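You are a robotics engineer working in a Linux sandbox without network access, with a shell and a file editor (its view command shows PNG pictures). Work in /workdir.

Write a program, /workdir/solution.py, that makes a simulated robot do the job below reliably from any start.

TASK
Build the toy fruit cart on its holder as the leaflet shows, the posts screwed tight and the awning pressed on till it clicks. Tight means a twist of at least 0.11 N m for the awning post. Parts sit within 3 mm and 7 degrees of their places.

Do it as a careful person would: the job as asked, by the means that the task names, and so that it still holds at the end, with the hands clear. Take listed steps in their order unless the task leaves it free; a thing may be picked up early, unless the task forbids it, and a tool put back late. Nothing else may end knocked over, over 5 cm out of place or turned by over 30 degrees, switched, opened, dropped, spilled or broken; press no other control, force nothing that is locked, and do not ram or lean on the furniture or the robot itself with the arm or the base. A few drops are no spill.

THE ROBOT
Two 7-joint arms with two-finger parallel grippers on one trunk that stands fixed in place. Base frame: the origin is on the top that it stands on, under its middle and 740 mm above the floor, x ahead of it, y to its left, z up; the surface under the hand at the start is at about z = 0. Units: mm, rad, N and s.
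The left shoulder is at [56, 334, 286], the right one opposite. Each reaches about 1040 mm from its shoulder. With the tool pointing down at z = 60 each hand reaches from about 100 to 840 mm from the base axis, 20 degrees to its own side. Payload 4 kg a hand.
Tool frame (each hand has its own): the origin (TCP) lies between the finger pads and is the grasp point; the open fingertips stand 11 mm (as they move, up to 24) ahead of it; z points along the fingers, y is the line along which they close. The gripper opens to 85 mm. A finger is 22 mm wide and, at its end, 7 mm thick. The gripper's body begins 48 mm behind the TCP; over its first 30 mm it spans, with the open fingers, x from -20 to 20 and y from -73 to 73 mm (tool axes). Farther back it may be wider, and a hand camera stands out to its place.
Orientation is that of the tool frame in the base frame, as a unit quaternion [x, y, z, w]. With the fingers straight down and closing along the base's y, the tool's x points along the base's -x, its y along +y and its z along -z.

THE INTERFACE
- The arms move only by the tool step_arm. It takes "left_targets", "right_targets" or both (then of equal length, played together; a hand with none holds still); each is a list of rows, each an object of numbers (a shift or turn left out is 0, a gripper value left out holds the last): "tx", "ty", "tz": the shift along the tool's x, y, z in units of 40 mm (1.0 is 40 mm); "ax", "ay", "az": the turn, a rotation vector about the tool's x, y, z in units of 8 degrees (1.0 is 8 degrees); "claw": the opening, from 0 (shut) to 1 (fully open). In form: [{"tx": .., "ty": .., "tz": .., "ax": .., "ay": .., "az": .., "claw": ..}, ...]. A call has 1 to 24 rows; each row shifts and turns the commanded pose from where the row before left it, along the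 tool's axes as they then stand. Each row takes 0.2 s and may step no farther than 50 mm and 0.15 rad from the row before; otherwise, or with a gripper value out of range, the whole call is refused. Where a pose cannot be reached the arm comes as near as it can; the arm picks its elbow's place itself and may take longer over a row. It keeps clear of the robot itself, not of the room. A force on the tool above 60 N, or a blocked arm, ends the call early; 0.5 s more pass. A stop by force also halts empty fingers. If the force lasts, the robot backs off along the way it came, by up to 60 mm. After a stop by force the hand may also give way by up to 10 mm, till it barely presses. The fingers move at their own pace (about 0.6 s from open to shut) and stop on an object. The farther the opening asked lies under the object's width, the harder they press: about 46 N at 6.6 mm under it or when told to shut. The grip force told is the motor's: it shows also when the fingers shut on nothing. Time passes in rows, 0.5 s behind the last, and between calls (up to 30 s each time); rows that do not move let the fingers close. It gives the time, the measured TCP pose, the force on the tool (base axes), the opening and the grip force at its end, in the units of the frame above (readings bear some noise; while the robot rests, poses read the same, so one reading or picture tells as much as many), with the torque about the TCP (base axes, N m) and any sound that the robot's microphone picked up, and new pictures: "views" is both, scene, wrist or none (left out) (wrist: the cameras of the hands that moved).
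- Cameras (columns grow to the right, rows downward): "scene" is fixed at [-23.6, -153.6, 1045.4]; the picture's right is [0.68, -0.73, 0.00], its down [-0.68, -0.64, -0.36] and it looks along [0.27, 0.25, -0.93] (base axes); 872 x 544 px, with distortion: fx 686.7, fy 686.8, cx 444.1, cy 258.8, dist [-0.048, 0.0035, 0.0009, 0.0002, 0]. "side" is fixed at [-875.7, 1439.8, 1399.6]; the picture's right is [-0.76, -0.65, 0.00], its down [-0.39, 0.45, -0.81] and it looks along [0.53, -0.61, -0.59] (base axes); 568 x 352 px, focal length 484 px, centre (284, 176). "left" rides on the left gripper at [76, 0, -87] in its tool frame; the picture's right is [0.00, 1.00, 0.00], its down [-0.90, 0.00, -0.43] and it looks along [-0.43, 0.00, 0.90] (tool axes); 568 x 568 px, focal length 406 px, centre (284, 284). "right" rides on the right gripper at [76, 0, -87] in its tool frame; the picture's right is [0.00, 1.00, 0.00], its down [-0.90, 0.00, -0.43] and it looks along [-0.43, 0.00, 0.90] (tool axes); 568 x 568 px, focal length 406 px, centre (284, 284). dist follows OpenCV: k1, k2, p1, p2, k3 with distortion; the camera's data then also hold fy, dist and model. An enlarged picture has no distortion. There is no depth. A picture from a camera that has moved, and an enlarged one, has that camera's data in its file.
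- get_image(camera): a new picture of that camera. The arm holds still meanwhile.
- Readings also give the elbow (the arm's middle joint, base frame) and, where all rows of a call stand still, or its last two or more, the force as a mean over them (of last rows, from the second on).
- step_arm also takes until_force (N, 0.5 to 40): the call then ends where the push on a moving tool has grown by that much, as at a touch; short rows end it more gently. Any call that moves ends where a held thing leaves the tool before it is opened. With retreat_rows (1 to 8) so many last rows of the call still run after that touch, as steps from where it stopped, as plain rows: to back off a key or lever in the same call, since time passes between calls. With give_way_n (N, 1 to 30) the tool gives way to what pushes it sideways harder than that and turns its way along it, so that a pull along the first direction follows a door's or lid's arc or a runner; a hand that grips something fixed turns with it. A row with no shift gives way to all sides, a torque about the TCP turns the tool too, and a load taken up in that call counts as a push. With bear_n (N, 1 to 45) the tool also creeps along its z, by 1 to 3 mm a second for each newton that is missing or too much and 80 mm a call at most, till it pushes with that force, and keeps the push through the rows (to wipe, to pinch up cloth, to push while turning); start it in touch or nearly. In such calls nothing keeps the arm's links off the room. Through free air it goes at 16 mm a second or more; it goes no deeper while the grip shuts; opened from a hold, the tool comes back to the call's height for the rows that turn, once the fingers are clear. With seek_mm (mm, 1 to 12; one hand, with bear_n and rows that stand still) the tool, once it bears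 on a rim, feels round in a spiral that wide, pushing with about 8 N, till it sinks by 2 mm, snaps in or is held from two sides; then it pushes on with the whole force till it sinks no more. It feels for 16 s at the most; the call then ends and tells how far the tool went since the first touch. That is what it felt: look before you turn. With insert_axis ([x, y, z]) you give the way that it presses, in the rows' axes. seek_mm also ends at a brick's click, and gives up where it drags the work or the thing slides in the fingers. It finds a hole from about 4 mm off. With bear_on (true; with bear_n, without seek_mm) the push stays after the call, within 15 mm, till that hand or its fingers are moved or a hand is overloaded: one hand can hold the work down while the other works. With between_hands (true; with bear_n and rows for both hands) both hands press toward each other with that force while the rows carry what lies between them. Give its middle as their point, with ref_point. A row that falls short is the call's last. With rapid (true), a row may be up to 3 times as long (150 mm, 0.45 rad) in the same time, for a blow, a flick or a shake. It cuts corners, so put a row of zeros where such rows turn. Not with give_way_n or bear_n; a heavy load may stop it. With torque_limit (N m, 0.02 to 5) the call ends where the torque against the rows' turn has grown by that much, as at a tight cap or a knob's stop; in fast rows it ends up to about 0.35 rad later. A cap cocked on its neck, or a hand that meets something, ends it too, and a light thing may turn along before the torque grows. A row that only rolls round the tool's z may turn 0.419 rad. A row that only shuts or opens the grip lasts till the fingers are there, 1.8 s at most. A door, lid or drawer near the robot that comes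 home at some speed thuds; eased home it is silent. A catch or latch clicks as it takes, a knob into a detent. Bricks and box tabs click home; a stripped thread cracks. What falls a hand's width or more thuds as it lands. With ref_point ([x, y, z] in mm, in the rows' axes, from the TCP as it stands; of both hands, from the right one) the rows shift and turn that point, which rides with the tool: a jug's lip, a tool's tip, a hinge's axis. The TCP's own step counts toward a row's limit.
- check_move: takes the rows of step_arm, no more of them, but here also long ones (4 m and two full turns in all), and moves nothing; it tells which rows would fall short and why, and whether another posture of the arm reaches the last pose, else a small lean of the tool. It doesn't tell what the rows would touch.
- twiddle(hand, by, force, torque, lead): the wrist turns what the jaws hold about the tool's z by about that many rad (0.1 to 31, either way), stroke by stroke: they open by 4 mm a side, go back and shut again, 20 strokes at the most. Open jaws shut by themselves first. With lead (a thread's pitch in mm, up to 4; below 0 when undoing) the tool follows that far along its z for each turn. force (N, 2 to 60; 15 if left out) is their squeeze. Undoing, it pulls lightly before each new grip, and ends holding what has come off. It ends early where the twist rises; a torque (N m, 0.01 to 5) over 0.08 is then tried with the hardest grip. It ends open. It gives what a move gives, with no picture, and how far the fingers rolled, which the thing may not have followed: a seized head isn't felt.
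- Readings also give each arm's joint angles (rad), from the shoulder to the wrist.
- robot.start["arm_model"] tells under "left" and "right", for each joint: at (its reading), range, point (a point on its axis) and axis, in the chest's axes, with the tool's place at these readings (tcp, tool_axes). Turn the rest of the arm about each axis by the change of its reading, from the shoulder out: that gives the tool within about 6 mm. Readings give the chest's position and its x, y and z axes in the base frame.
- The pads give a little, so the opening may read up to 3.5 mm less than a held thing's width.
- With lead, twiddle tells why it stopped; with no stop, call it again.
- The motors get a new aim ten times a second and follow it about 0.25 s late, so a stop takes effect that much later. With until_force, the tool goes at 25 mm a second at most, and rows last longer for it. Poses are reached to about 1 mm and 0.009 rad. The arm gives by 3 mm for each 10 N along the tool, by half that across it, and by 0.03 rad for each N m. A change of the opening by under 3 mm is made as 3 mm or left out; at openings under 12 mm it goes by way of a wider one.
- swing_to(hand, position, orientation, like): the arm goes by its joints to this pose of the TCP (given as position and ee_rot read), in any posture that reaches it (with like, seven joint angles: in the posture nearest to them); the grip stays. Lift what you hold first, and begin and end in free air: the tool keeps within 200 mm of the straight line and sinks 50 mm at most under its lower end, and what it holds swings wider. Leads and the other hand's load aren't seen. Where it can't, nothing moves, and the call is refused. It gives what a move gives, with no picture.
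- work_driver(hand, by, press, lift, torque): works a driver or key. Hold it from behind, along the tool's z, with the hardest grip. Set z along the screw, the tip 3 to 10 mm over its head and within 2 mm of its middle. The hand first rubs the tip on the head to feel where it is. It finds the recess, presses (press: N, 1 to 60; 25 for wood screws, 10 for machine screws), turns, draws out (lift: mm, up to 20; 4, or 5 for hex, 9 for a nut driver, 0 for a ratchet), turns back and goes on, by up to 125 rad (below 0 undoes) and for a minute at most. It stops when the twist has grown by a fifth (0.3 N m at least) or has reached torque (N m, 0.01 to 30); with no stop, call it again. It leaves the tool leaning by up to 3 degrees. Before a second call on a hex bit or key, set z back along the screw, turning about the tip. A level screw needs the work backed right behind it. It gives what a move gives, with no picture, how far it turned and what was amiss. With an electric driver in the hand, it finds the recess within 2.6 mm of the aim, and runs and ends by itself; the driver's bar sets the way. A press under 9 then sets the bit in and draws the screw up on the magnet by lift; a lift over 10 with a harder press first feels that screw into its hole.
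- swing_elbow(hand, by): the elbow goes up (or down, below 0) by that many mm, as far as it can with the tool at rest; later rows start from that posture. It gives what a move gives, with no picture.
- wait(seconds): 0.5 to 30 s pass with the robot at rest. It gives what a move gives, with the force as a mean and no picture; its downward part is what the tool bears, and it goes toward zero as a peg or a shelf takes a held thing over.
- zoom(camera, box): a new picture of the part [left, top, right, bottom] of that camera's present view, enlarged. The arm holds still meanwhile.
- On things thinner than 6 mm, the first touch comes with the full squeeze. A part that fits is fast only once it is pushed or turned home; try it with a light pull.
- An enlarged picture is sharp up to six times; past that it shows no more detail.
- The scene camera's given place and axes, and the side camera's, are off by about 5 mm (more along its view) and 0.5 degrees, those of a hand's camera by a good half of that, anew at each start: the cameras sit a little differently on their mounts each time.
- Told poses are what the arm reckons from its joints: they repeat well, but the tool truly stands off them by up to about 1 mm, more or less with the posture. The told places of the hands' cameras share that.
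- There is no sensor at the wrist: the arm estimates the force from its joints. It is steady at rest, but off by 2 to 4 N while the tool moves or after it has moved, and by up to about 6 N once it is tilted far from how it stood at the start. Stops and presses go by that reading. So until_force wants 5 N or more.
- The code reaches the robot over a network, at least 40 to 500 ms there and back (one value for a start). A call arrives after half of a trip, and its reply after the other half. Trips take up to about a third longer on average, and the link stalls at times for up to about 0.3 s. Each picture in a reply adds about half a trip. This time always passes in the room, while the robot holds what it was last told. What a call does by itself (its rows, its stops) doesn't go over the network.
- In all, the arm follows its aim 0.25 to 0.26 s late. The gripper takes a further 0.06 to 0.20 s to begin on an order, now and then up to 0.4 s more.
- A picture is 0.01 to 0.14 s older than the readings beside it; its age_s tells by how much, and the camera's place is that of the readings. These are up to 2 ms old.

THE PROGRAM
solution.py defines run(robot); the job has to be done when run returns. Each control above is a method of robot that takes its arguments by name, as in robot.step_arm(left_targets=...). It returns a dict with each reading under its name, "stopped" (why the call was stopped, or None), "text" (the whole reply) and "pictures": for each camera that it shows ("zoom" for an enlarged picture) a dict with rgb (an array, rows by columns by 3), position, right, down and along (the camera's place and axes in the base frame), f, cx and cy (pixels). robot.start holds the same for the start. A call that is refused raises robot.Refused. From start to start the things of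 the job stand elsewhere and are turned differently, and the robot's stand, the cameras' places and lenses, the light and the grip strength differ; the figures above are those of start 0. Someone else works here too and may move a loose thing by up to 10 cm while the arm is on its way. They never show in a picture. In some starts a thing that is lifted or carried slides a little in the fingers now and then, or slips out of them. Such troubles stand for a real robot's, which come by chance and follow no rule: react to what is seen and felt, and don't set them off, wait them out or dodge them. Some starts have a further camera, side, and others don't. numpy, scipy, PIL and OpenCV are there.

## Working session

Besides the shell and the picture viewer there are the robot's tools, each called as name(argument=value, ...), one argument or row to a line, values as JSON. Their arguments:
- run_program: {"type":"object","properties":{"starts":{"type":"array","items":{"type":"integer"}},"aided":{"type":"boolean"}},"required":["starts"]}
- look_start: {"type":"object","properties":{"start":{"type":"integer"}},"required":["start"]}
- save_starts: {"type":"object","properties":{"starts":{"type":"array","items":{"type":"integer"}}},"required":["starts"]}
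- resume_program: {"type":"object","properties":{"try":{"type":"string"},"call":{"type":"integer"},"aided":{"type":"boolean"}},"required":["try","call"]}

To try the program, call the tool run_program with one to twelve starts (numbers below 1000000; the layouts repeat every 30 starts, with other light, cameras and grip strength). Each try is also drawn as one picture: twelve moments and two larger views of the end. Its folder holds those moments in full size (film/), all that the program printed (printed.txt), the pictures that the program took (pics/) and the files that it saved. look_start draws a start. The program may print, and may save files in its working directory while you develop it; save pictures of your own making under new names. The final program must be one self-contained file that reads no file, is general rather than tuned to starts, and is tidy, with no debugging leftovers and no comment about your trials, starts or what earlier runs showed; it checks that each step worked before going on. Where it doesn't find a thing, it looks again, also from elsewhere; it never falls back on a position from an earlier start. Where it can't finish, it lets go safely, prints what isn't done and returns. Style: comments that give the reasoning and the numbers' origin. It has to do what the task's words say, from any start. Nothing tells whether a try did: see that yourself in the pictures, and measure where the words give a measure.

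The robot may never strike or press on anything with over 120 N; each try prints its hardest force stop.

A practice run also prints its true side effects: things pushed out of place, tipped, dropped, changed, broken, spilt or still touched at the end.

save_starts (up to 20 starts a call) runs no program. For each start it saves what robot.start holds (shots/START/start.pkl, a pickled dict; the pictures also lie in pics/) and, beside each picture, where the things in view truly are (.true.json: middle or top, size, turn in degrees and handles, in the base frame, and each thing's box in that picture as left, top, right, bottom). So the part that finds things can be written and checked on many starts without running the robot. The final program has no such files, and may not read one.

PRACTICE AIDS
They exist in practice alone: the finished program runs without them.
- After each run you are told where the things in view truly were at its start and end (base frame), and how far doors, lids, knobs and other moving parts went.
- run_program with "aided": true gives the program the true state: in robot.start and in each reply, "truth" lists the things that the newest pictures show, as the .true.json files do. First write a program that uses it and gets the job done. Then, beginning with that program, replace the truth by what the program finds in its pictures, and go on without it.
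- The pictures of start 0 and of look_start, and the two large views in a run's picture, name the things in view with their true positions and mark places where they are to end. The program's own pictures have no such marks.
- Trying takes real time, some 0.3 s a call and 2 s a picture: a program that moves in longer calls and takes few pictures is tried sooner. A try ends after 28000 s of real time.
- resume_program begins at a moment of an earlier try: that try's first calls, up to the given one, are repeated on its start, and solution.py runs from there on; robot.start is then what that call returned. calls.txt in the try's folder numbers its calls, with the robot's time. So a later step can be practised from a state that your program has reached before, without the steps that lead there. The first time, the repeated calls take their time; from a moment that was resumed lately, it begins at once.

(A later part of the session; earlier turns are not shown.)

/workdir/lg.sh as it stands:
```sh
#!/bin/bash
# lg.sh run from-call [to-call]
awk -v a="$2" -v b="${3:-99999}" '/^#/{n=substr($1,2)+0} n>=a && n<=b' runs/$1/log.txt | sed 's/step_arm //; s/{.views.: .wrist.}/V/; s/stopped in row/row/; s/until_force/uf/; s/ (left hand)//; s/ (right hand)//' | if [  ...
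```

```bash
cd /workdir && W=190 ./lg.sh 025_start2 10
```

```text
#10 right n2  t=911 [345.0 32.5 187.9 y-89.0 t0.6] w19.4 F[-0.2  1.4  0.8]  
== insert awning 
#11 right n8 {'uf': 6} t=914 [345.6 32.2 177.2 y-89.0 t0.6] w19.4 F[1.2 0.9 1. ] row 8: TOUCH 
== press
#12 right n6 {'bear_n': 15} t=916 [345.6 32.4 176.9 y-89.0 t0.4] w19.4 F[-0.9 -0.7 13.9]  
#13 right n6 {'bear_n': 22} t=918 [345.6 32.4 175.9 y-89.0 t0.5] w19.4 F[-2.5 -4.3 21.4]  heard: snap
#14 right n1  t=921 [345.6 32.2 175.9 y-89.0 t0.5] w24.5 F[1.  0.4 0.1]  
#15 right n2  t=922 [345.4 32.2 173.9 y-89.0 t0.5] w24.5 F[ 1.4  1.7 -1.2]  
#16 right n4 V t=924 [345.1 32.1 212.1 y-89.0 t0.5] w24.5 F[-0.6  1.  -1.8]  
   sits_right awning [346.1 30.7 128.5 y-88.8 t0.1] d[ 0.22  0.22  1.15  0.11 -0.04 -0.11] share 0.99 score 0.71 fit4
== fit 11
== take sign[452.1 192.8 4.0 y80.1 t0.0] right lean0 flip0 ((0, 0, 23), 0, 5) o19
#17 right n24  t=930 [475.0 175.7 210.4 y95.2 t0.4] w19.4 F[-1.9  0.2 -0.5]  
#18 right n9 V t=933 [485.8 187.2 92.5 y80.6 t0.4] w19.4 F[1.9 1.5 0.5]  
   sight sign [453.8 189.5 3.7 y80.4 t0.6] d[ 1.52 -3.15 -0.33 -0.31 -0.54  0.27] share 0.97 score 0.31 fit5
#19 right n2  t=935 [454.0 189.3 80.8 y80.0 t0.9] w19.4 F[ 1.4  0.3 -0.7]  
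#20 right n8 {'uf': 10} t=937 [452.4 189.9 49.8 y80.0 t0.8] w19.4 F[-0.2  1.   1.7]  
#21 right n1  t=939 [452.5 189.9 50.2 y80.6 t0.7] w4.7 F[0.  0.9 1.5]  
#22 right n5  t=941 [452.4 189.8 68.9 y80.6 t0.8] w4.7 F[-0.4  0.1 -1.8]  
== aim sign right lean0 flip0 ((0, 0, 23), 0, 5) o19
#23 right n24  t=947 [402.2 78.3 220.6 y-147.2 t0.0] w4.7 F[ 1.   0.7 -2. ]  
#24 right n12 V t=951 [376.5 30.7 228.3 y-88.5 t0.5] w4.7 F[-0.6  0.9 -3. ]  
   see_load sign [376.8 31.3 183.6 y-89.1 t0.8] d[ 1.05  0.87 -1.83  0.17 -0.72  0.31] share 0.70 score 0.53 fit6
   see_cart guide [346.1 30.5 17.4 y-88.8 t0.1] d[ 0.03 -0.02  1.44  0.04 -0.1  -0.11] share 1.00 score 0.71 fit7
#25 right n3  t=953 [344.7 29.4 227.8 y-88.5 t0.6] w4.7 F[ 2.4 -0.1 -1.3]  
#26 right n4 V t=955 [344.8 29.3 214.7 y-88.1 t0.6] w4.7 F[ 0.6  0.3 -0.7]  
   see_load sign [345.7 31.8 170.7 y-88.4 t1.5] d[ 0.28 -0.01 -0.66  0.02  1.59 -0.16] share 0.72 score 0.54 fit8
#27 right n2  t=956 [345.3 28.5 210.9 y-88.4 t0.9] w4.7 F[0.4 0.  1. ]  
== insert sign 
#28 right n10 {'uf': 6} t=958 [345.3 29.3 208.7 y-88.4 t0.8] w4.7 F[ 0.6 -0.2  1.3] row 4: TOUCH 
#29 right n9 {'uf': 6} t=960 [345.5 29.3 208.7 y-88.4 t0.8] w4.7 F[0.6 0.2 0.5] row 3: TOUCH 
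#30 right n1  t=961 [345.7 29.1 211.0 y-88.4 t0.8] w4.7 F[ 0.3 -0.4 -0.9]  
#31 right n10 {'uf': 6} t=964 [344.9 29.8 195.3 y-88.4 t0.8] w4.7 F[1.5 1.9 1. ] row 10: TOUCH 
#32 right n1  t=966 [345.0 28.5 195.2 y-88.4 t1.1] w13.0 F[ 1.6  2.6 -0.1]  
#33 right n2  t=967 [345.1 28.7 203.3 y-88.4 t1.1] w13.0 F[ 2.2  1.6 -1.4]  
#34 right n4 V t=969 [344.9 28.8 242.9 y-88.4 t1.1] w13.0 F[-0.5  1.9 -1.2]  
   sits_right sign [345.8 30.9 150.3 y-88.6 t0.2] d[-0.03  0.42  0.84  0.12  0.15  0.17] share 0.93 score 0.74 fit9
== inspect
#35 right n17 V t=973 [466.7 32.1 269.9 y-178.9 t0.2] w85.3 F[ 0.   0.  -0.9]  
#36 right n24  t=980 [233.0 30.3 268.0 y-6.0 t0.4] w85.3 F[ 0.7 -0.1  0.7]  
#37 right n5 V t=982 [224.4 28.5 267.3 y1.0 t0.3] w85.3 F[ 0.1  0.1 -0.8]  
   see_cart guide [346.4 30.1 16.1 y-89.0 t0.3] d[ 0.4  -0.43  0.05  0.05  0.32 -0.16] share 0.80 score 0.21 fit10
   sits_right awning [346.2 30.1 127.9 y-89.2 t0.1] d[-0.87  0.08  0.82 -0.   -0.29 -0.2 ] share 0.93 score 0.45 fit11
   sits_right chassis [346.1 30.4 16.2 y-88.9 t0.9] d[-0.07  0.18  0.17  0.33  0.55  0.08] share 0.68 score 0.17 fit12
   sits_right wheels [348.2 -20.0 29.5 y91.3 t0.1] d[ 0.83 -0.15 -0.48 -0.1  -0.45  0.27] share 0.57 score 0.33 fit13
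   sits_right wheels [345.2 80.3 29.9 y-88.9 t0.3] d[-0.29  0.18 -0.21  0.09 -0.05  0.06] share 0.60 score 0.31 fit14
   sits_right post [344.3 110.7 42.7 y-89.3 t0.2] d[-0.89  0.78  0.53 -0.18 -0.14 -0.32] share 0.49 score 0.23 fit15
   sits_right post [347.3 -49.3 42.4 y91.1 t0.4] d[-0.75  0.29  0.4   0.32 -0.14  0.08] share 0.63 score 0.26 fit16
   sits_right handle [344.3 110.6 21.3 y-88.2 t1.1] d[-1.12  0.67  0.08 -1.1  -0.35  0.77] share 0.96 score 0.49 fit17
   sits_right purple [344.7 74.0 42.2 y-90.8 t1.3] d[-0.72 -0.15  0.13  0.21  0.92 -1.88] share 0.42 score 0.26 fit18
   sits_right orange [346.8 30.0 42.3 y-89.6 t0.6] d[ 0.07  0.02  0.24 -0.3  -0.91 -0.67] share 0.29 score 0.17 fit19
   sits_right green [348.1 -14.0 42.8 y90.2 t0.7] d[ 0.64  0.07  0.76 -0.78 -0.43 -0.87] share 0.43 score 0.19 fit20
   sits_right deck [346.8 30.0 37.1 y91.0 t0.4] d[ 0.23 -0.13  0.06 -0.07 -0.71 -0.04] share 0.79 score 0.14 fit21
   sits_right sign [346.5 30.4 149.4 y-88.5 t1.0] d[-1.06  0.38  1.32  0.03 -1.32  0.42] share 0.63 score 0.28 fit22
== find_again orange[346.8 30.0 42.3 y-89.6 t0.6]
== find_near orange[346.8 30.0 42.3 y-89.6 t0.6] 
#38 right n24  t=989 [321.9 2.5 268.1 y-174.3 t0.3] w85.3 F[-1.   1.2  0. ]   cpu2
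#39 right n16 V t=994 [365.4 -18.3 229.9 y105.4 t0.3] w85.3 F[-0.1  0.9  0.2]  
#40 right n19 V t=999 [379.0 70.6 230.5 y-128.6 t0.1] w85.3 F[-0.4  0.2 -0.2]  
#41 right n19 V t=1004 [295.8 37.8 230.5 y-2.4 t0.2] w85.3 F[ 1.7  0.3 -1.3]  
#42 right n24  t=1010 [358.5 -58.5 329.6 y-150.8 t0.5] w85.3 F[ 0.2 -0.3 -0.2]  
#43 right n12 V t=1014 [378.7 -108.5 329.9 y135.1 t0.3] w85.3 F[ 0.7 -0.8 -1. ]  
#44 right n24  t=1020 [249.0 8.1 329.5 y-45.4 t0.0] w85.3 F[ 1.8 -1.5 -0.8]  
#45 right n3 V t=1022 [242.6 12.0 329.7 y-38.1 t0.2] w85.3 F[ 2.2  0.2 -0.9]  
#46 right n24  t=1028 [477.1 -176.7 330.5 y142.8 t0.2] w85.3 F[1.1 0.5 0.2]  
#47 right n6 V t=1030 [502.0 -226.1 330.5 y113.4 t0.1] w85.3 F[ 0.   1.2 -1.5]  
#48 right n24  t=1036 [431.1 -67.3 330.0 y-71.0 t0.3] w85.3 F[ 1.2 -0.3  0.5]  
#49 right n3 V t=1038 [426.9 -60.7 330.2 y-64.0 t0.3] w85.3 F[ 0.8  0.9 -0.4]  
#50 right n24  t=1045 [410.3 -365.5 337.5 y132.2 t11.5] w85.3 F[ 0.9  0.7 -1.4]  
#51 right n9 V t=1048 [362.1 -434.8 339.8 y80.9 t14.9] w85.3 F[ 0.9  1.7 -2.1]  
#52 right n24  t=1054 [478.1 -320.2 339.6 y-105.0 t0.8] w85.3 F[ 1.   0.1 -0.5]  
#53 right n5 V t=1056 [481.9 -313.3 329.2 y-97.9 t0.3] w85.3 F[1.1 0.6 1.3]  
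#54 right n24  t=1063 [312.2 -427.3 329.8 y98.0 t0.3] w85.3 F[ 1.1  0.5 -1.9]  
#55 right n5 V t=1065 [288.2 -432.5 329.3 y75.9 t0.3] w85.3 F[ 0.8 -1.3 -1.8]  
#56 right n24  t=1071 [300.0 -401.5 330.8 y-123.5 t0.3] w85.3 F[ 1.2 -0.5 -0.3]  
#57 right n3 V t=1072 [300.6 -399.9 330.4 y-116.7 t0.3] w85.3 F[ 0.8  0.  -1.2]  
#58 right n15 V t=1077 [228.1 -144.6 330.5 y147.7 t0.1] w85.3 F[ 0.8 -0.8 -0.7]  
#59 right n24  t=1083 [66.5 -80.3 331.0 y-34.2 t0.2] w85.3 F[ 0.7  0.8 -0.3]  
#60 right n6 V t=1085 [37.0 -80.8 331.1 y-4.8 t0.2] w85.3 F[ 3.   0.4 -0.2]  
#61 right n22  t=1091 [320.9 -189.2 379.6 y-134.7 t0.2] w85.3 F[0.6 0.8 0.6]  
#62 swing_to right n0  t=1095 [488.1 -239.3 791.3 y-168.2 t60.0] w85.3 F[ 1.6  0.7 -1.2]  
#63 swing_to left n0  t=1099 [320.0 190.1 379.8 y90.2 t0.0] w62.3 F[-0.8  1.   0.3]  
#64 left n12 V t=1102 [242.2 -12.1 330.2 y37.9 t0.2] w85.3 F[-1.7  0.7  1.3]  
#65 left n24  t=1108 [373.6 102.6 330.2 y-142.4 t0.5] w85.3 F[-1.9 -0.2 -0.3]  
#66 left n3 V t=1110 [378.4 108.4 330.0 y-135.0 t0.4] w85.3 F[-0.9 -0.2 -0.9]  
#67 left n24 V t=1116 [426.9 61.5 329.7 y64.0 t0.1] w85.3 F[-1.9 -0.3  1.2]  
#68 left n24  t=1123 [500.6 217.9 330.5 y-120.7 t0.1] w85.3 F[-2.3  1.4  1.7]  
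#69 left n3 V t=1124 [501.9 225.3 330.6 y-113.5 t0.1] w85.3 F[-3.1  2.4  1.1]  
== find_near orange[346.8 30.0 42.3 y-89.6 t0.6] 
#70 left n24  t=1131 [548.4 76.2 330.8 y72.8 t0.3] w85.3 F[-2.7 -2.   0.3]  
#71 left n12 V t=1134 [552.3 34.9 230.1 y29.1 t0.4] w85.3 F[-2.8  1.7 -0.4]  
#72 left n19 V t=1139 [558.9 77.6 230.6 y153.1 t0.2] w85.3 F[-1.8  1.3  2.4]  
#73 left n19 V t=1144 [550.9 133.6 230.4 y-81.6 t0.2] w85.3 F[-1.6  1.6 -1. ]  
   tumbled orange [609.8 69.7 126.2 y-94.1 t66.2] d[ 0.38 -0.85 -2.56 -2.39 -0.45  1.93] share 0.07 score 0.04 fit23
   tumbled orange [587.5 64.0 116.9 y-93.7 t58.8] d[ 3.95 -0.56  1.96 -0.71 -7.75  6.12] share 0.09 score 0.04 fit24
   tumbled orange [587.1 63.8 117.5 y87.1 t60.3] d[ 3.72 -0.65  2.14 -1.24 -6.32  6.28] share 0.11 score 0.04 fit25
   tumbled orange [609.8 69.7 126.2 y85.9 t66.2] d[ 0.38 -0.85 -2.56 -2.39 -0.45  1.93] share 0.07 score 0.04 fit26
   tumbled orange [609.0 71.1 127.4 y131.5 t66.6] d[-0.28 -0.11 -1.34 -5.22 -0.68  3.32] share 0.05 score 0.04 fit27
#74 left n24  t=1152 [500.6 283.2 330.0 y133.6 t0.3] w85.3 F[-0.3 -0.6  1.3]   cpu2
#75 left n7 V t=1154 [481.5 314.1 329.9 y97.7 t0.2] w85.3 F[-0.4  0.7  1.3]  
#76 left n24  t=1160 [452.8 485.3 330.2 y-84.9 t0.1] w85.3 F[-1.1 -0.1 -1.2]  
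#77 left n3 V t=1162 [450.4 492.1 330.8 y-77.5 t0.2] w85.3 F[-2.2  1.4 -0.6]  
#78 left n24  t=1168 [299.6 400.7 330.5 y116.0 t0.2] w85.3 F[-1.7  0.7  0.4]  
#79 left n3 V t=1170 [299.5 400.6 330.4 y116.1 t0.2] w85.3 F[-1.8  0.8  0.5]  
#80 left n24  t=1176 [168.8 481.5 338.1 y-79.4 t11.8] w85.3 F[-1.4  0.3  0.1]  
#81 left n8 V t=1178 [131.8 483.5 340.1 y-34.7 t15.2] w85.3 F[-1.1 -1.4 -0.1]  
#82 left n24  t=1185 [254.1 241.1 337.6 y145.8 t6.5] w85.3 F[0.8 2.6 0.9]  
#83 left n23 V t=1190 [36.7 82.3 328.9 y4.5 t0.3] w85.3 F[-0.8 -1.9 -0.3]  
#84 left n24  t=1197 [192.8 118.2 329.9 y167.8 t0.4] w85.3 F[-1.2  0.7  1.5]  
#85 left n8 V t=1199 [227.3 144.7 329.5 y-147.8 t0.1] w85.3 F[-2.1 -0.6 -0.4]  
!! TROUBLE the orange cannot be found
PRINT Trouble: the orange cannot be found
== recover
== find_again orange[346.8 30.0 42.3 y-89.6 t0.6]
== find_near orange[346.8 30.0 42.3 y-89.6 t0.6] 
#86 left n24  t=1206 [288.4 36.9 328.8 y36.6 t0.1] w85.3 F[-1.5  0.3 -0.5]  
#87 left n10 V t=1209 [296.7 18.7 229.7 y7.5 t0.3] w85.3 F[-2.2  1.2 -0.8]  
#88 left n19 V t=1214 [383.3 -7.8 230.1 y133.8 t0.1] w85.3 F[-1.7  0.9 -0.3]  
#89 left n19 V t=1219 [361.0 80.5 230.4 y-99.7 t0.1] w85.3 F[-0.4  1.9  0.6]  
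#90 left n24  t=1226 [286.2 13.9 329.2 y111.8 t0.3] w85.3 F[-0.3 -0.8  0. ]  
#91 left n12 V t=1229 [243.1 -11.8 329.2 y37.9 t0.3] w85.3 F[-0.8  1.7  1.5]  
#92 left n24  t=1235 [365.2 91.0 330.0 y-157.4 t0.3] w85.3 F[-1.7 -0.6  0. ]  
#93 left n5 V t=1237 [378.0 108.4 329.8 y-135.0 t0.2] w85.3 F[-0.4  0.2  1.1]  
#94 left n24 V t=1243 [427.3 61.4 330.2 y63.8 t0.4] w85.3 F[-2.2  0.7  1.3]  
#95 left n24  t=1250 [499.9 218.8 329.6 y-120.3 t0.4] w85.3 F[ 0.7 -1.8  0.8]  
#96 left n3 V t=1251 [501.2 225.9 330.0 y-113.3 t0.4] w85.3 F[-0.4 -0.6  2.1]  
== find_near orange[346.8 30.0 42.3 y-89.6 t0.6] 
#97 left n24  t=1257 [547.5 75.5 329.2 y72.6 t0.3] w85.3 F[-1.3  2.4  0.2]  
#98 left n12 V t=1261 [551.1 33.9 230.2 y29.1 t0.3] w85.3 F[-0.5  0.4  0.6]  
#99 left n19 V t=1266 [558.6 77.1 229.7 y153.0 t0.0] w85.3 F[-0.7 -0.1  1.5]  
#100 left n19 V t=1271 [549.1 133.3 229.9 y-81.8 t0.4] w85.3 F[ 0.3 -0.5  0.6]  
   tumbled orange [609.3 69.2 126.4 y-94.0 t66.5] d[-0.03 -1.24 -1.96 -3.37  1.77  2.2 ] share 0.07 score 0.04 fit28
   tumbled orange [586.7 65.6 114.1 y-97.4 t57.5] d[ 3.26 -0.11 -0.2   0.72 -6.73  2.83] share 0.11 score 0.05 fit29
   tumbled orange [586.9 65.6 114.1 y81.8 t56.4] d[ 3.38 -0.27  0.04  1.05 -7.72  2.4 ] share 0.12 score 0.05 fit30
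   tumbled orange [609.3 69.2 126.4 y86.0 t66.5] d[-0.03 -1.24 -1.96 -3.37  1.77  2.2 ] share 0.07 score 0.04 fit31
   tumbled orange [608.8 70.5 125.3 y130.9 t68.7] d[-0.65 -0.41 -2.51 -4.23  3.85  3.79] share 0.07 score 0.03 fit32
#101 left n24  t=1279 [500.7 282.7 331.0 y133.8 t0.1] w85.3 F[-2.2 -1.2 -0.4]   cpu2
#102 left n7 V t=1281 [481.8 313.1 330.5 y97.7 t0.1] w85.3 F[-2.  -1.4  0.4]  
#103 left n24  t=1287 [452.9 485.7 330.8 y-84.9 t0.3] w85.3 F[0.  0.6 0.1]  
#104 left n3 V t=1289 [450.4 492.0 331.1 y-77.5 t0.2] w85.3 F[ 0.7  0.2 -0.2]  
#105 left n24  t=1295 [299.8 400.3 330.5 y116.1 t0.1] w85.3 F[-0.3  1.2  1.1]  
#106 left n3 V t=1296 [299.7 400.6 329.5 y116.2 t0.3] w85.3 F[-0.9  1.   1.2]  
#107 left n24  t=1303 [168.3 481.5 337.9 y-79.2 t12.0] w85.3 F[-1.   0.6 -0.5]  
#108 left n8 V t=1305 [131.8 484.3 340.0 y-34.7 t15.3] w85.3 F[ 0.7 -0.8  2.2]  
#109 left n24  t=1312 [254.6 240.7 337.2 y146.0 t6.8] w85.3 F[-1.7  0.4 -0.9]  
#110 left n23 V t=1317 [36.4 81.5 328.9 y4.6 t0.2] w85.3 F[-0.1  2.   1. ]  
#111 left n24  t=1323 [193.0 118.0 329.8 y167.5 t0.2] w85.3 F[1.  0.9 1.1]  
#112 left n8 V t=1326 [228.6 144.4 329.9 y-147.8 t0.3] w85.3 F[-2.2  0.1  0.7]  
#113 left n15  t=1330 [320.1 189.4 380.2 y135.0 t0.1] w85.3 F[-0.5  1.9  1. ]  
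#114 swing_to left n0  t=1334 [488.5 239.1 791.2 y168.6 t60.0] w85.3 F[-2.8 -0.5 -0.4]  
#115 swing_to right n0  t=1338 [319.6 -190.2 380.1 y-89.8 t0.3] w85.3 F[ 1.  -1.  -0.1]  
#116 right n24 V t=1344 [379.3 -108.0 329.9 y134.8 t0.2] w85.3 F[-0.6  0.3  0.7]  
#117 right n24  t=1350 [249.7 8.3 329.9 y-45.6 t0.2] w85.3 F[ 2.6  0.  -0.1]  
#118 right n3 V t=1352 [243.3 12.0 329.8 y-38.4 t0.0] w85.3 F[ 1.1  0.3 -0.4]  
#119 right n24  t=1358 [478.1 -175.9 330.2 y143.0 t0.2] w85.3 F[-1.2 -0.5 -0.9]  
#120 right n6 V t=1360 [503.6 -225.1 329.6 y113.6 t0.2] w85.3 F[ 0.7  0.6 -0.2]  
#121 right n24  t=1366 [430.6 -66.3 329.7 y-71.2 t0.6] w85.3 F[ 0.6 -0.9 -0.1]  
#122 right n3 V t=1368 [426.9 -60.6 329.7 y-63.8 t0.5] w85.3 F[ 2.2  0.4 -0.1]  
#123 right n24  t=1376 [408.2 -364.9 337.8 y132.3 t11.3] w85.3 F[ 0.1  0.6 -0.8]  
#124 right n9 V t=1378 [360.3 -433.3 340.1 y80.5 t15.2] w85.3 F[ 1.   2.1 -0.9]  
#125 right n24  t=1385 [477.4 -320.6 339.8 y-105.1 t0.5] w85.3 F[-1.  -0.3  0.2]  
#126 right n5 V t=1387 [481.4 -313.6 329.6 y-97.7 t0.1] w85.3 F[1.  0.6 0.1]  
#127 right n24  t=1393 [295.7 -430.5 330.2 y83.1 t0.3] w85.3 F[ 1.5  1.4 -0.8]  
#128 right n3 V t=1394 [287.8 -432.5 330.2 y75.9 t0.3] w85.3 F[1.9 1.4 0.5]  
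#129 right n24  t=1401 [299.6 -400.1 330.1 y-116.4 t0.1] w85.3 F[ 0.3 -1.4 -1.4]  
#130 right n1 V t=1402 [299.7 -400.1 330.1 y-116.5 t0.1] w85.3 F[ 0.3 -1.5 -1.4]  
#131 right n15 V t=1406 [228.3 -144.3 330.8 y147.7 t0.3] w85.3 F[ 1.4 -1.  -1.2]  
#132 right n24  t=1412 [65.9 -79.8 331.1 y-34.2 t0.0] w85.3 F[ 3.4  0.2 -1.5]  
#133 right n8 V t=1415 [36.4 -81.4 331.1 y-4.7 t0.3] w85.3 F[ 2.4  0.  -1. ]  
!! TROUBLE the orange cannot be found
PRINT Trouble: the orange cannot be found
== recover
== find_again orange[346.8 30.0 42.3 y-89.6 t0.6]
== find_near orange[346.8 30.0 42.3 y-89.6 t0.6] 
#134 right n24  t=1422 [250.3 2.1 330.8 y179.3 t0.2] w85.3 F[-1.8  0.6  0.6]  
#135 right n16 V t=1426 [366.1 -17.2 229.9 y105.5 t0.2] w85.3 F[-0.3 -1.1 -0.5]  
#136 right n19 V t=1431 [379.1 70.4 229.7 y-128.7 t0.3] w85.3 F[ 0.2 -0.1 -0.8]  
#137 right n19 V t=1436 [294.9 37.6 229.9 y-2.6 t0.5] w85.3 F[ 0.8 -0.4 -1.2]  
#138 right n24  t=1443 [359.8 -57.2 329.9 y-151.0 t0.4] w85.3 F[-0.3  1.3 -0.3]  
#139 right n12 V t=1446 [379.0 -107.9 330.3 y135.0 t0.2] w85.3 F[-0.9  1.4 -0.8]  
#140 right n24  t=1452 [249.2 8.6 330.2 y-45.6 t0.3] w85.3 F[ 2.4 -1.   0.2]  
#141 right n3 V t=1454 [243.7 11.5 330.0 y-38.1 t0.2] w85.3 F[ 1.5 -0.3 -0.5]  
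#142 right n24  t=1460 [477.7 -176.4 330.6 y143.0 t0.1] w85.3 F[ 0.5  1.3 -2.1]  
#143 right n6 V t=1462 [502.3 -225.4 330.0 y113.3 t0.1] w85.3 F[ 0.7  0.2 -0.4]  
#144 right n24  t=1468 [430.9 -66.4 330.6 y-71.0 t0.4] w85.3 F[ 0.2  0.  -0.3]  
< truncated lines 186-278 >
...0.3 -0.8]  
#221 right n24  t=1816 [477.7 -320.0 341.1 y-105.0 t0.7] w85.3 F[-0.7 -2.2 -0.1]  
#222 right n5 V t=1818 [481.8 -313.8 330.8 y-97.7 t0.1] w85.3 F[0.9 1.3 0.6]  
#223 right n24  t=1825 [296.2 -430.4 329.8 y83.2 t0.3] w85.3 F[ 0.2  0.  -1.2]  
#224 right n5 V t=1827 [288.1 -432.0 329.9 y75.8 t0.3] w85.3 F[ 2.1  0.2 -0.5]  
#225 right n24  t=1833 [299.8 -399.7 329.2 y-116.2 t0.3] w85.3 F[ 1.2 -0.4  0. ]  
#226 right n1 V t=1834 [299.8 -399.7 329.2 y-116.2 t0.3] w85.3 F[ 1.3 -0.5  0. ]  
#227 right n15 V t=1838 [228.8 -143.6 329.5 y147.6 t0.0] w85.3 F[ 1.6  1.1 -0.8]  
#228 right n24  t=1845 [67.5 -79.6 329.4 y-34.6 t0.2] w85.3 F[ 1.1  0.3 -1.6]  
#229 right n6 V t=1847 [37.4 -80.8 329.8 y-4.8 t0.3] w85.3 F[1.9 0.3 0.7]  
!! TROUBLE the orange cannot be found
PRINT Trouble: the orange cannot be found
== recover
== find_again orange[346.8 30.0 42.3 y-89.6 t0.6]
== find_near orange[346.8 30.0 42.3 y-89.6 t0.6] 
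#230 right n24  t=1853 [228.3 1.3 344.6 y-165.9 t0.3] w85.3 F[-1.4 -0.4 -0.4]  
#231 right n19 V t=1858 [365.0 -17.8 229.3 y105.7 t0.4] w85.3 F[-0.2  0.1  0.6]  
#232 right n21 V t=1864 [379.7 70.7 229.7 y-128.3 t0.3] w85.3 F[ 1.2 -0.7 -1.2]  
#233 right n19 V t=1869 [295.2 38.1 229.8 y-2.8 t0.4] w85.3 F[ 1.2  1.  -0.7]  
#234 right n24  t=1875 [358.4 -57.2 330.1 y-151.0 t0.1] w85.3 F[ 0.   1.7 -1.3]  
#235 right n12 V t=1879 [378.3 -107.7 329.4 y135.2 t0.2] w85.3 F[ 1.8  2.1 -0.5]  
#236 right n24  t=1885 [249.3 8.6 330.6 y-45.5 t0.2] w85.3 F[ 0.3 -0.7 -0.4]  
#237 right n3 V t=1886 [243.0 12.5 330.5 y-38.1 t0.1] w85.3 F[-0.6 -0.8 -0.4]  
#238 right n24  t=1893 [478.0 -177.3 330.4 y142.8 t0.1] w85.3 F[-0.2  1.8  0.3]  
#239 right n6 V t=1895 [502.4 -225.8 330.8 y113.5 t0.1] w85.3 F[0.7 1.1 0. ]  
#240 right n24  t=1901 [431.2 -67.2 330.3 y-71.0 t0.3] w85.3 F[-0.2  1.2  0. ]  
#241 right n5 V t=1903 [426.6 -61.3 329.5 y-64.1 t0.3] w85.3 F[ 2.4  0.  -1.7]  
#242 right n24  t=1910 [410.1 -365.7 339.8 y132.0 t11.7] w85.3 F[ 0.9  2.9 -1.2]  
#243 right n9 V t=1913 [362.0 -434.2 341.7 y80.6 t15.2] w85.3 F[ 1.5 -0.3 -0.1]  
#244 right n24  t=1920 [477.8 -319.7 340.7 y-104.9 t0.7] w85.3 F[-0.5 -0.7  0.7]  
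#245 right n5 V t=1922 [481.7 -313.1 329.8 y-97.9 t0.4] w85.3 F[ 0.2  0.6 -0.7]  
#246 right n24  t=1928 [296.1 -431.8 330.1 y82.8 t0.3] w85.3 F[ 1.2 -1.2 -0.7]  
#247 right n3 V t=1930 [288.3 -433.2 330.0 y75.9 t0.4] w85.3 F[0.7 1.4 0. ]  
#248 right n24  t=1936 [299.5 -400.3 329.8 y-116.4 t0.4] w85.3 F[-0.5  0.4 -2.3]  
#249 right n1 V t=1937 [299.6 -400.3 329.7 y-116.5 t0.3] w85.3 F[-0.4  0.3 -2.3]  
#250 right n15 V t=1941 [228.2 -144.9 330.4 y147.8 t0.1] w85.3 F[ 2.2  1.4 -0.3]  
#251 right n24  t=1947 [66.4 -80.1 330.5 y-34.4 t0.2] w85.3 F[0.9 1.3 0.4]  
#252 right n6 V t=1950 [37.0 -80.6 330.3 y-4.8 t0.4] w85.3 F[ 1.  -1.   0.4]  
#253 right n22  t=1956 [319.9 -190.0 379.2 y-135.0 t0.5] w85.3 F[-1.3 -0.3 -1.8]  
#254 swing_to right n0  t=1959 [488.2 -239.2 791.3 y-167.6 t59.8] w85.3 F[ 0.7  0.6 -1.7]  
#255 swing_to left n0  t=1963 [319.5 190.0 379.7 y89.8 t0.3] w85.3 F[-1.9 -0.6 -0.3]  
#256 left n12 V t=1967 [243.6 -12.4 330.3 y38.5 t0.4] w85.3 F[-1.2 -0.4  0.3]  
#257 left n24  t=1973 [374.4 101.9 329.8 y-142.1 t0.3] w85.3 F[ 0.  -0.4 -1.1]  
#258 left n3 V t=1974 [379.1 107.9 329.8 y-134.8 t0.3] w85.3 F[0.7 0.  0.4]  
#259 left n24 V t=1981 [426.3 60.7 329.8 y63.6 t0.3] w85.3 F[-2.1  0.   1.6]  
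#260 left n24  t=1987 [500.6 218.7 330.4 y-120.7 t0.1] w85.3 F[-1.8  0.   0.6]  
#261 left n3 V t=1988 [502.7 226.0 329.6 y-113.4 t0.2] w85.3 F[-0.4 -0.7  0. ]  
== find_near orange[346.8 30.0 42.3 y-89.6 t0.6] 
#262 left n24  t=1995 [547.8 76.4 330.2 y72.4 t0.2] w85.3 F[-0.9  1.4 -0.2]  
#263 left n12 V t=1998 [550.9 34.9 230.3 y29.1 t0.1] w85.3 F[-0.7 -0.7  1.2]  
#264 left n19 V t=2003 [559.5 78.5 230.7 y153.2 t0.1] w85.3 F[-1.1  1.5  0.2]  
#265 left n19 V t=2008 [550.7 134.4 230.7 y-81.8 t0.4] w85.3 F[-0.7 -0.2  2.2]  
   tumbled orange [609.3 69.7 125.8 y-94.8 t67.2] d[-0.18 -0.96 -2.13 -3.28  0.84  3.34] share 0.07 score 0.04 fit43
   tumbled orange [586.1 65.7 114.2 y-94.4 t66.8] d[ 3.74  0.1  -2.02 -3.95  0.32  4.12] share 0.12 score 0.05 fit44
   tumbled orange [584.6 65.5 115.3 y85.0 t70.5] d[ 2.66 -0.62 -1.77 -5.4   3.96  1.46] share 0.12 score 0.04 fit45
   tumbled orange [609.3 69.7 125.8 y85.2 t67.1] d[-0.17 -0.97 -2.1  -3.19  0.78  3.37] share 0.07 score 0.04 fit46
   tumbled orange [609.2 71.8 127.5 y132.1 t66.5] d[ 0.03 -0.07 -0.61 -6.52 -0.6   6.88] share 0.06 score 0.04 fit47
#266 left n24  t=2016 [500.7 283.6 329.3 y133.7 t0.1] w85.3 F[0.8 0.2 0.5]   cpu2
#267 left n7 V t=2018 [481.9 313.6 330.5 y97.7 t0.0] w85.3 F[-1.5  1.1  1.2]  
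#268 left n24  t=2024 [452.8 485.8 329.8 y-84.9 t0.2] w85.3 F[-0.8  0.  -0.2]  
#269 left n3 V t=2026 [449.9 492.1 330.1 y-77.4 t0.2] w85.3 F[-1.9  0.1 -0.5]  
#270 left n24  t=2032 [299.9 399.8 330.6 y116.4 t0.1] w85.3 F[-1.9  0.3  1.9]  
#271 left n1 V t=2034 [300.0 399.9 330.4 y116.5 t0.1] w85.3 F[-1.9  0.4  1.8]  
#272 left n24  t=2040 [168.5 482.7 338.3 y-79.0 t11.8] w85.3 F[-0.9 -0.7 -0.5]  
#273 left n8 V t=2042 [132.5 485.2 339.5 y-34.9 t15.0] w85.3 F[-0.8 -0.2 -1.1]  
#274 left n24  t=2049 [254.8 240.5 338.3 y145.7 t6.6] w85.3 F[-0.4  0.   0.9]  
#275 left n23 V t=2054 [35.9 81.4 331.2 y4.7 t0.2] w85.3 F[-1.2  1.4 -0.3]  
#276 left n24  t=2060 [205.3 126.3 331.3 y-177.5 t0.2] w85.3 F[-1.8 -1.4  0.7]  
#277 left n8 V t=2063 [228.5 144.2 330.1 y-148.1 t0.1] w85.3 F[ 0.5  2.8 -0.3]  
!! TROUBLE the orange cannot be found
PRINT Trouble: the orange cannot be found
== recover
== find_again orange[346.8 30.0 42.3 y-89.6 t0.6]
== find_near orange[346.8 30.0 42.3 y-89.6 t0.6] 
#278 left n24  t=2069 [287.3 36.9 330.7 y36.2 t0.2] w85.3 F[-0.9 -0.6  1.1]  
#279 left n10 V t=2072 [296.0 18.1 230.1 y7.2 t0.3] w85.3 F[-1.8 -0.7 -0.4]  
#280 left n19 V t=2077 [382.9 -8.1 229.9 y133.6 t0.3] w85.3 F[-0.2  1.2  1.6]  
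#281 left n19 V t=2082 [361.1 80.0 230.9 y-99.6 t0.3] w85.3 F[-1.  -0.2  0.8]  
#282 left n24  t=2089 [286.2 13.9 329.9 y111.8 t0.3] w85.3 F[-1.6 -0.6  1. ]  
#283 left n12 V t=2092 [242.9 -11.9 329.8 y38.0 t0.1] w85.3 F[-2.   1.5  0. ]  
#284 left n24  t=2099 [374.5 102.6 329.5 y-142.4 t0.3] w85.3 F[ 0.9 -0.4  1. ]  
#285 left n3 V t=2100 [378.2 108.0 329.5 y-135.0 t0.3] w85.3 F[-1.  -0.4  0.4]  
#286 left n24 V t=2106 [426.2 61.2 330.1 y63.4 t0.3] w85.3 F[-1.3 -0.4  1.9]  
#287 left n24  t=2113 [500.2 218.8 330.2 y-120.3 t0.3] w85.3 F[-1.   0.6  1.1]  
#288 left n3 V t=2114 [502.4 226.5 330.2 y-113.2 t0.2] w85.3 F[0.  0.8 1.7]  
== find_near orange[346.8 30.0 42.3 y-89.6 t0.6] 
#289 left n24  t=2121 [546.9 78.0 329.4 y72.6 t0.1] w85.3 F[-0.6 -0.6  0. ]  
#290 left n12 V t=2124 [550.0 36.1 229.4 y29.1 t0.1] w85.3 F[ 0.  -0.9  0.8]  
#291 left n19 V t=2129 [558.2 78.7 230.3 y153.2 t0.1] w85.3 F[-2.3  0.7  0.5]  
#292 left n19 V t=2134 [550.2 135.6 229.9 y-81.5 t0.2] w85.3 F[-0.4 -2.  -1.2]  
   tumbled orange [609.0 69.2 126.4 y-94.9 t67.5] d[-0.2  -1.11 -1.46 -3.26  3.43  0.37] share 0.06 score 0.05 fit48
   tumbled orange [587.2 65.6 113.9 y-98.6 t55.4] d[ 3.81 -0.34  0.34  1.61 -8.09  2.12] share 0.11 score 0.04 fit49
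   tumbled orange [586.9 65.6 113.8 y81.1 t56.3] d[ 3.63 -0.35  0.05  1.04 -7.26  1.55] share 0.11 score 0.04 fit50
   tumbled orange [609.0 69.2 126.4 y85.1 t67.5] d[-0.2  -1.11 -1.46 -3.26  3.43  0.37] share 0.06 score 0.05 fit51
   tumbled orange [608.8 70.6 125.3 y132.6 t68.0] d[-0.37 -0.34 -2.42 -2.43  4.02  3.66] share 0.06 score 0.04 fit52
#293 left n24  t=2142 [499.9 283.2 331.1 y133.6 t0.2] w85.3 F[-1.8  1.1  2.2]   cpu2
#294 left n7 V t=2144 [482.5 313.6 331.0 y97.5 t0.2] w85.3 F[-1.6 -0.8  0. ]  
#295 left n24  t=2150 [452.4 484.9 331.4 y-84.8 t0.4] w85.3 F[-1.1  0.6  0.9]  
#296 left n5 V t=2152 [449.4 492.1 330.3 y-77.3 t0.4] w85.3 F[-1.7  1.2  0.4]  
#297 left n24  t=2158 [299.8 399.4 330.6 y116.2 t0.2] w85.3 F[-1.9 -1.6  0.8]  
#298 left n1 V t=2160 [299.9 399.6 330.5 y116.4 t0.1] w85.3 F[-1.9 -1.6  0.7]  
#299 left n24  t=2166 [168.9 482.0 339.0 y-79.2 t11.8] w85.3 F[-1.5 -0.3  0.5]  
#300 left n8 V t=2168 [131.9 484.0 340.4 y-34.8 t15.2] w85.3 F[-1.5 -1.   1. ]  
#301 left n24  t=2175 [254.6 241.6 338.2 y145.8 t6.5] w85.3 F[-2.   0.9  0.6]  
#302 left n23 V t=2180 [37.3 82.0 330.1 y4.7 t0.2] w85.3 F[-0.9  0.  -0.8]  
#303 left n24  t=2187 [204.4 125.7 329.5 y-177.5 t0.4] w85.3 F[-1.9 -0.9  0.7]  
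#304 left n6 V t=2189 [228.0 144.8 329.2 y-148.0 t0.3] w85.3 F[-1.3  1.8  0.6]  
#305 left n15  t=2193 [319.8 189.3 380.1 y135.0 t0.3] w85.3 F[-1.4 -0.6  1.2]  
#306 swing_to left n0  t=2197 [488.7 239.1 791.1 y167.4 t60.0] w85.3 F[-2.3  0.1 -0.1]  
#307 swing_to right n0  t=2201 [319.7 -189.7 379.5 y-89.7 t0.3] w85.3 F[ 1.4  0.2 -0.8]  
#308 right n24 V t=2207 [378.8 -109.4 330.3 y134.5 t0.3] w85.3 F[-0.6 -0.2  0.2]  
#309 right n24  t=2213 [249.7 9.6 330.8 y-45.8 t0.3] w85.3 F[ 1.3  0.2 -0.7]  
#310 right n3 V t=2214 [243.2 12.0 330.8 y-38.2 t0.2] w85.3 F[ 1.8 -0.5 -2. ]  
#311 right n24  t=2221 [477.8 -175.6 330.8 y142.9 t0.2] w85.3 F[-0.7 -1.   0.2]  
#312 right n8 V t=2223 [502.4 -225.4 329.4 y113.1 t0.2] w85.3 F[-1.1  1.3 -0.8]  
#313 right n24  t=2229 [430.4 -66.6 330.4 y-70.9 t0.2] w85.3 F[ 0.5 -0.6 -2.2]  
#314 right n3 V t=2231 [425.8 -60.4 330.5 y-63.5 t0.1] w85.3 F[ 0.3  1.1 -0.2]  
#315 right n24  t=2238 [408.9 -365.1 339.2 y132.3 t11.6] w85.3 F[ 0.9  0.5 -1.4]  
#316 right n9 V t=2241 [361.0 -434.2 340.7 y80.6 t15.0] w85.3 F[ 2.3  0.4 -1. ]  
#317 right n24  t=2248 [478.2 -320.3 339.7 y-105.1 t0.6] w85.3 F[ 0.2  0.3 -0.9]  
#318 right n5 V t=2250 [482.4 -313.3 330.0 y-98.0 t0.4] w85.3 F[1.1 0.1 1.1]  
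#319 right n24  t=2256 [296.0 -432.3 329.7 y83.4 t0.1] w85.3 F[ 0.7  0.8 -1. ]  
#320 right n3 V t=2257 [288.4 -434.0 329.4 y75.9 t0.2] w85.3 F[ 1.6 -0.3  0.6]  
#321 right n24  t=2263 [299.5 -400.5 329.9 y-116.1 t0.2] w85.3 F[-0.4 -0.6 -2. ]  
#322 right n1 V t=2265 [299.5 -400.5 329.8 y-116.1 t0.2] w85.3 F[-0.4 -0.6 -2. ]  
#323 right n15 V t=2269 [227.2 -144.6 329.9 y147.8 t0.3] w85.3 F[ 1.8 -0.7 -0.8]  
#324 right n24  t=2275 [66.2 -80.0 329.9 y-34.0 t0.4] w85.3 F[ 1.9 -0.7 -1.1]  
#325 right n6 V t=2278 [36.4 -81.5 329.6 y-4.5 t0.5] w85.3 F[ 1.9  1.5 -1. ]  
!! TROUBLE the orange cannot be found
PRINT Trouble: the orange cannot be found
== recover
== find_again orange[346.8 30.0 42.3 y-89.6 t0.6]
== find_near orange[346.8 30.0 42.3 y-89.6 t0.6] 
#326 right n24  t=2284 [250.6 1.2 330.1 y178.9 t0.2] w85.3 F[-1.1  1.  -1.1]  
#327 right n16 V t=2288 [366.4 -18.9 231.0 y105.4 t0.3] w85.3 F[ 0.5  1.1 -0.5]  
#328 right n21 V t=2294 [378.8 70.6 229.8 y-128.6 t0.2] w85.3 F[ 0.  -0.3 -1.7]  
#329 right n19 V t=2299 [295.5 38.0 229.9 y-2.5 t0.1] w85.3 F[1.2 0.7 0.4]  
#330 right n24  t=2305 [358.2 -57.8 329.9 y-151.3 t0.4] w85.3 F[-0.2 -0.3 -0.4]  
#331 right n12 V t=2309 [378.3 -108.0 329.7 y135.0 t0.3] w85.3 F[ 0.1  1.3 -2. ]  
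#332 right n24  t=2315 [249.2 8.3 329.4 y-45.7 t0.5] w85.3 F[ 2.1  0.2 -0.8]  
#333 right n3 V t=2316 [242.9 12.1 330.1 y-38.3 t0.4] w85.3 F[ 0.3 -0.8 -1.1]  
#334 right n24  t=2323 [477.9 -176.4 330.2 y142.9 t0.1] w85.3 F[-1.6  0.6 -0.8]  
#335 right n6 V t=2325 [502.1 -225.4 330.4 y113.1 t0.0] w85.3 F[0.9 1.2 0.4]  
#336 right n24  t=2331 [430.4 -66.2 330.1 y-71.0 t0.3] w85.3 F[0.  0.6 1.2]  
#337 right n3 V t=2333 [426.3 -61.1 330.2 y-63.8 t0.1] w85.3 F[ 1.7  0.7 -1.6]  
#338 right n24  t=2340 [410.2 -365.6 338.6 y132.6 t11.5] w85.3 F[ 0.4  0.  -0.9]  
#339 right n9 V t=2343 [362.2 -434.0 340.8 y80.6 t15.0] w85.3 F[ 0.3  0.2 -1.4]  
#340 right n24  t=2349 [477.9 -319.9 339.2 y-105.0 t0.8] w85.3 F[-1.2 -1.1 -0.4]  
#341 right n5 V t=2351 [481.7 -313.2 329.2 y-97.5 t0.4] w85.3 F[-0.4 -0.2 -0.6]  
#342 right n24  t=2358 [312.3 -427.3 330.5 y98.0 t0.2] w85.3 F[ 0.4  0.8 -1.6]  
#343 right n5 V t=2360 [288.0 -433.2 330.2 y75.8 t0.3] w85.3 F[ 0.9  0.3 -0.5]  
#344 right n24  t=2366 [299.8 -400.0 330.1 y-116.5 t0.1] w85.3 F[ 0.1 -1.9 -1.9]  
#345 right n1 V t=2367 [299.9 -400.1 330.0 y-116.7 t0.1] w85.3 F[ 0.  -1.9 -1.9]  
#346 right n15 V t=2371 [228.3 -143.7 331.1 y147.7 t0.5] w85.3 F[ 1.1  1.4 -1.3]  
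#347 right n24  t=2377 [65.9 -80.7 332.0 y-34.0 t0.3] w85.3 F[ 1.5 -0.4 -0.9]  
#348 right n8 V t=2380 [37.1 -81.5 331.2 y-4.5 t0.1] w85.3 F[ 0.1  0.9 -0.8]  
#349 right n22  t=2386 [319.8 -190.1 379.5 y-134.8 t0.4] w85.3 F[ 0.5  1.4 -0.6]  
#350 swing_to right n0  t=2389 [489.0 -239.0 791.3 y-168.0 t59.8] w85.3 F[ 0.3  0.5 -0.7]  
#351 swing_to left n0  t=2394 [319.8 190.3 379.7 y90.2 t0.1] w85.3 F[-1.5  0.   1.7]  
#352 left n12 V t=2397 [241.7 -12.5 330.2 y37.9 t0.3] w85.3 F[-0.9 -0.4  1.1]  
#353 left n24  t=2403 [374.3 102.7 329.8 y-142.1 t0.2] w85.3 F[-1.   0.5  1.2]  
#354 left n3 V t=2405 [378.6 108.2 329.7 y-135.0 t0.3] w85.3 F[-0.4  0.3 -0.3]  
#355 left n24 V t=2411 [426.3 61.3 330.0 y63.9 t0.4] w85.3 F[-0.5  0.  -1.2]  
#356 left n24  t=2417 [501.1 218.9 330.3 y-120.6 t0.3] w85.3 F[-1.7  0.2  0.5]  
#357 left n3 V t=2419 [502.7 225.6 330.1 y-113.6 t0.3] w85.3 F[-2.   1.  -0.5]  
== find_near orange[346.8 30.0 42.3 y-89.6 t0.6] 
#358 left n24  t=2425 [550.3 71.3 329.9 y66.4 t0.3] w85.3 F[-0.6  1.2  0.8]  
#359 left n11 V t=2428 [552.7 35.0 229.7 y29.3 t0.1] w85.3 F[-1.9  0.4 -1.1]  
#360 left n19 V t=2433 [560.1 77.7 229.6 y153.2 t0.3] w85.3 F[ 1.1 -0.7  1.1]  
#361 left n19 V t=2438 [551.3 134.0 230.3 y-81.7 t0.1] w85.3 F[-0.4  0.4 -2.1]  
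   tumbled orange [611.7 53.3 106.0 y79.9 t88.0] d[-0.66 -3.63 -3.29  2.18 -2.54  3.28] share 0.00 score 0.05 fit53
   tumbled orange [583.2 62.5 101.3 y77.2 t82.0] d[  0.14   0.03 -10.59  -7.27   5.54   1.85] share 0.33 score 0.09 fit54
   tumbled orange [583.2 62.5 101.3 y-102.8 t82.0] d[  0.14   0.03 -10.59  -7.27   5.54   1.85] share 0.33 score 0.09 fit55
   tumbled orange [611.7 53.3 106.0 y-100.1 t88.0] d[-0.66 -3.63 -3.29  2.18 -2.54  3.28] share 0.00 score 0.05 fit56
   tumbled orange [612.1 56.1 108.8 y92.9 t85.9] d[-0.  0.  0. -0.  0. -0.] share 0.00 score 0.00 fit57
#362 left n24  t=2446 [501.5 282.7 330.7 y133.8 t0.3] w85.3 F[-1.4 -0.4  0.9]  
#363 left n7 V t=2448 [482.4 314.0 330.5 y97.6 t0.3] w85.3 F[-0.4 -1.1  2. ]  
#364 left n24  t=2455 [452.3 485.0 330.6 y-84.7 t0.2] w85.3 F[-2.4 -1.9 -0.7]  
#365 left n3 V t=2456 [450.1 491.4 331.0 y-77.3 t0.2] w85.3 F[-0.7 -1.3  2. ]  
#366 left n24  t=2462 [299.6 399.7 330.9 y116.4 t0.1] w85.3 F[-0.2  0.  -0.6]  
#367 left n3 V t=2464 [300.0 400.0 330.4 y116.5 t0.1] w85.3 F[-0.1  0.2  0.1]  
#368 left n24  t=2470 [168.0 482.4 338.5 y-79.0 t12.1] w85.3 F[-0.6 -1.4  0.5]  
#369 left n8 V t=2473 [132.2 484.1 340.3 y-34.7 t15.0] w85.3 F[-2.   0.4  0.7]  
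#370 left n24  t=2479 [254.2 240.3 338.4 y145.9 t6.8] w85.3 F[ 0.4 -0.8  1.6]  
#371 left n23 V t=2485 [35.2 81.7 331.3 y4.7 t0.3] w85.3 F[-1.4 -1.8 -0.9]  
#372 left n24  t=2491 [205.3 125.9 330.7 y-177.2 t0.4] w85.3 F[-0.1 -2.1  1. ]  
#373 left n8 V t=2494 [227.9 144.7 329.7 y-148.0 t0.2] w85.3 F[-0.9 -2.3  1.9]  
!! TROUBLE the orange cannot be found
PRINT Trouble: the orange cannot be found
Trouble('too much went wrong')
```

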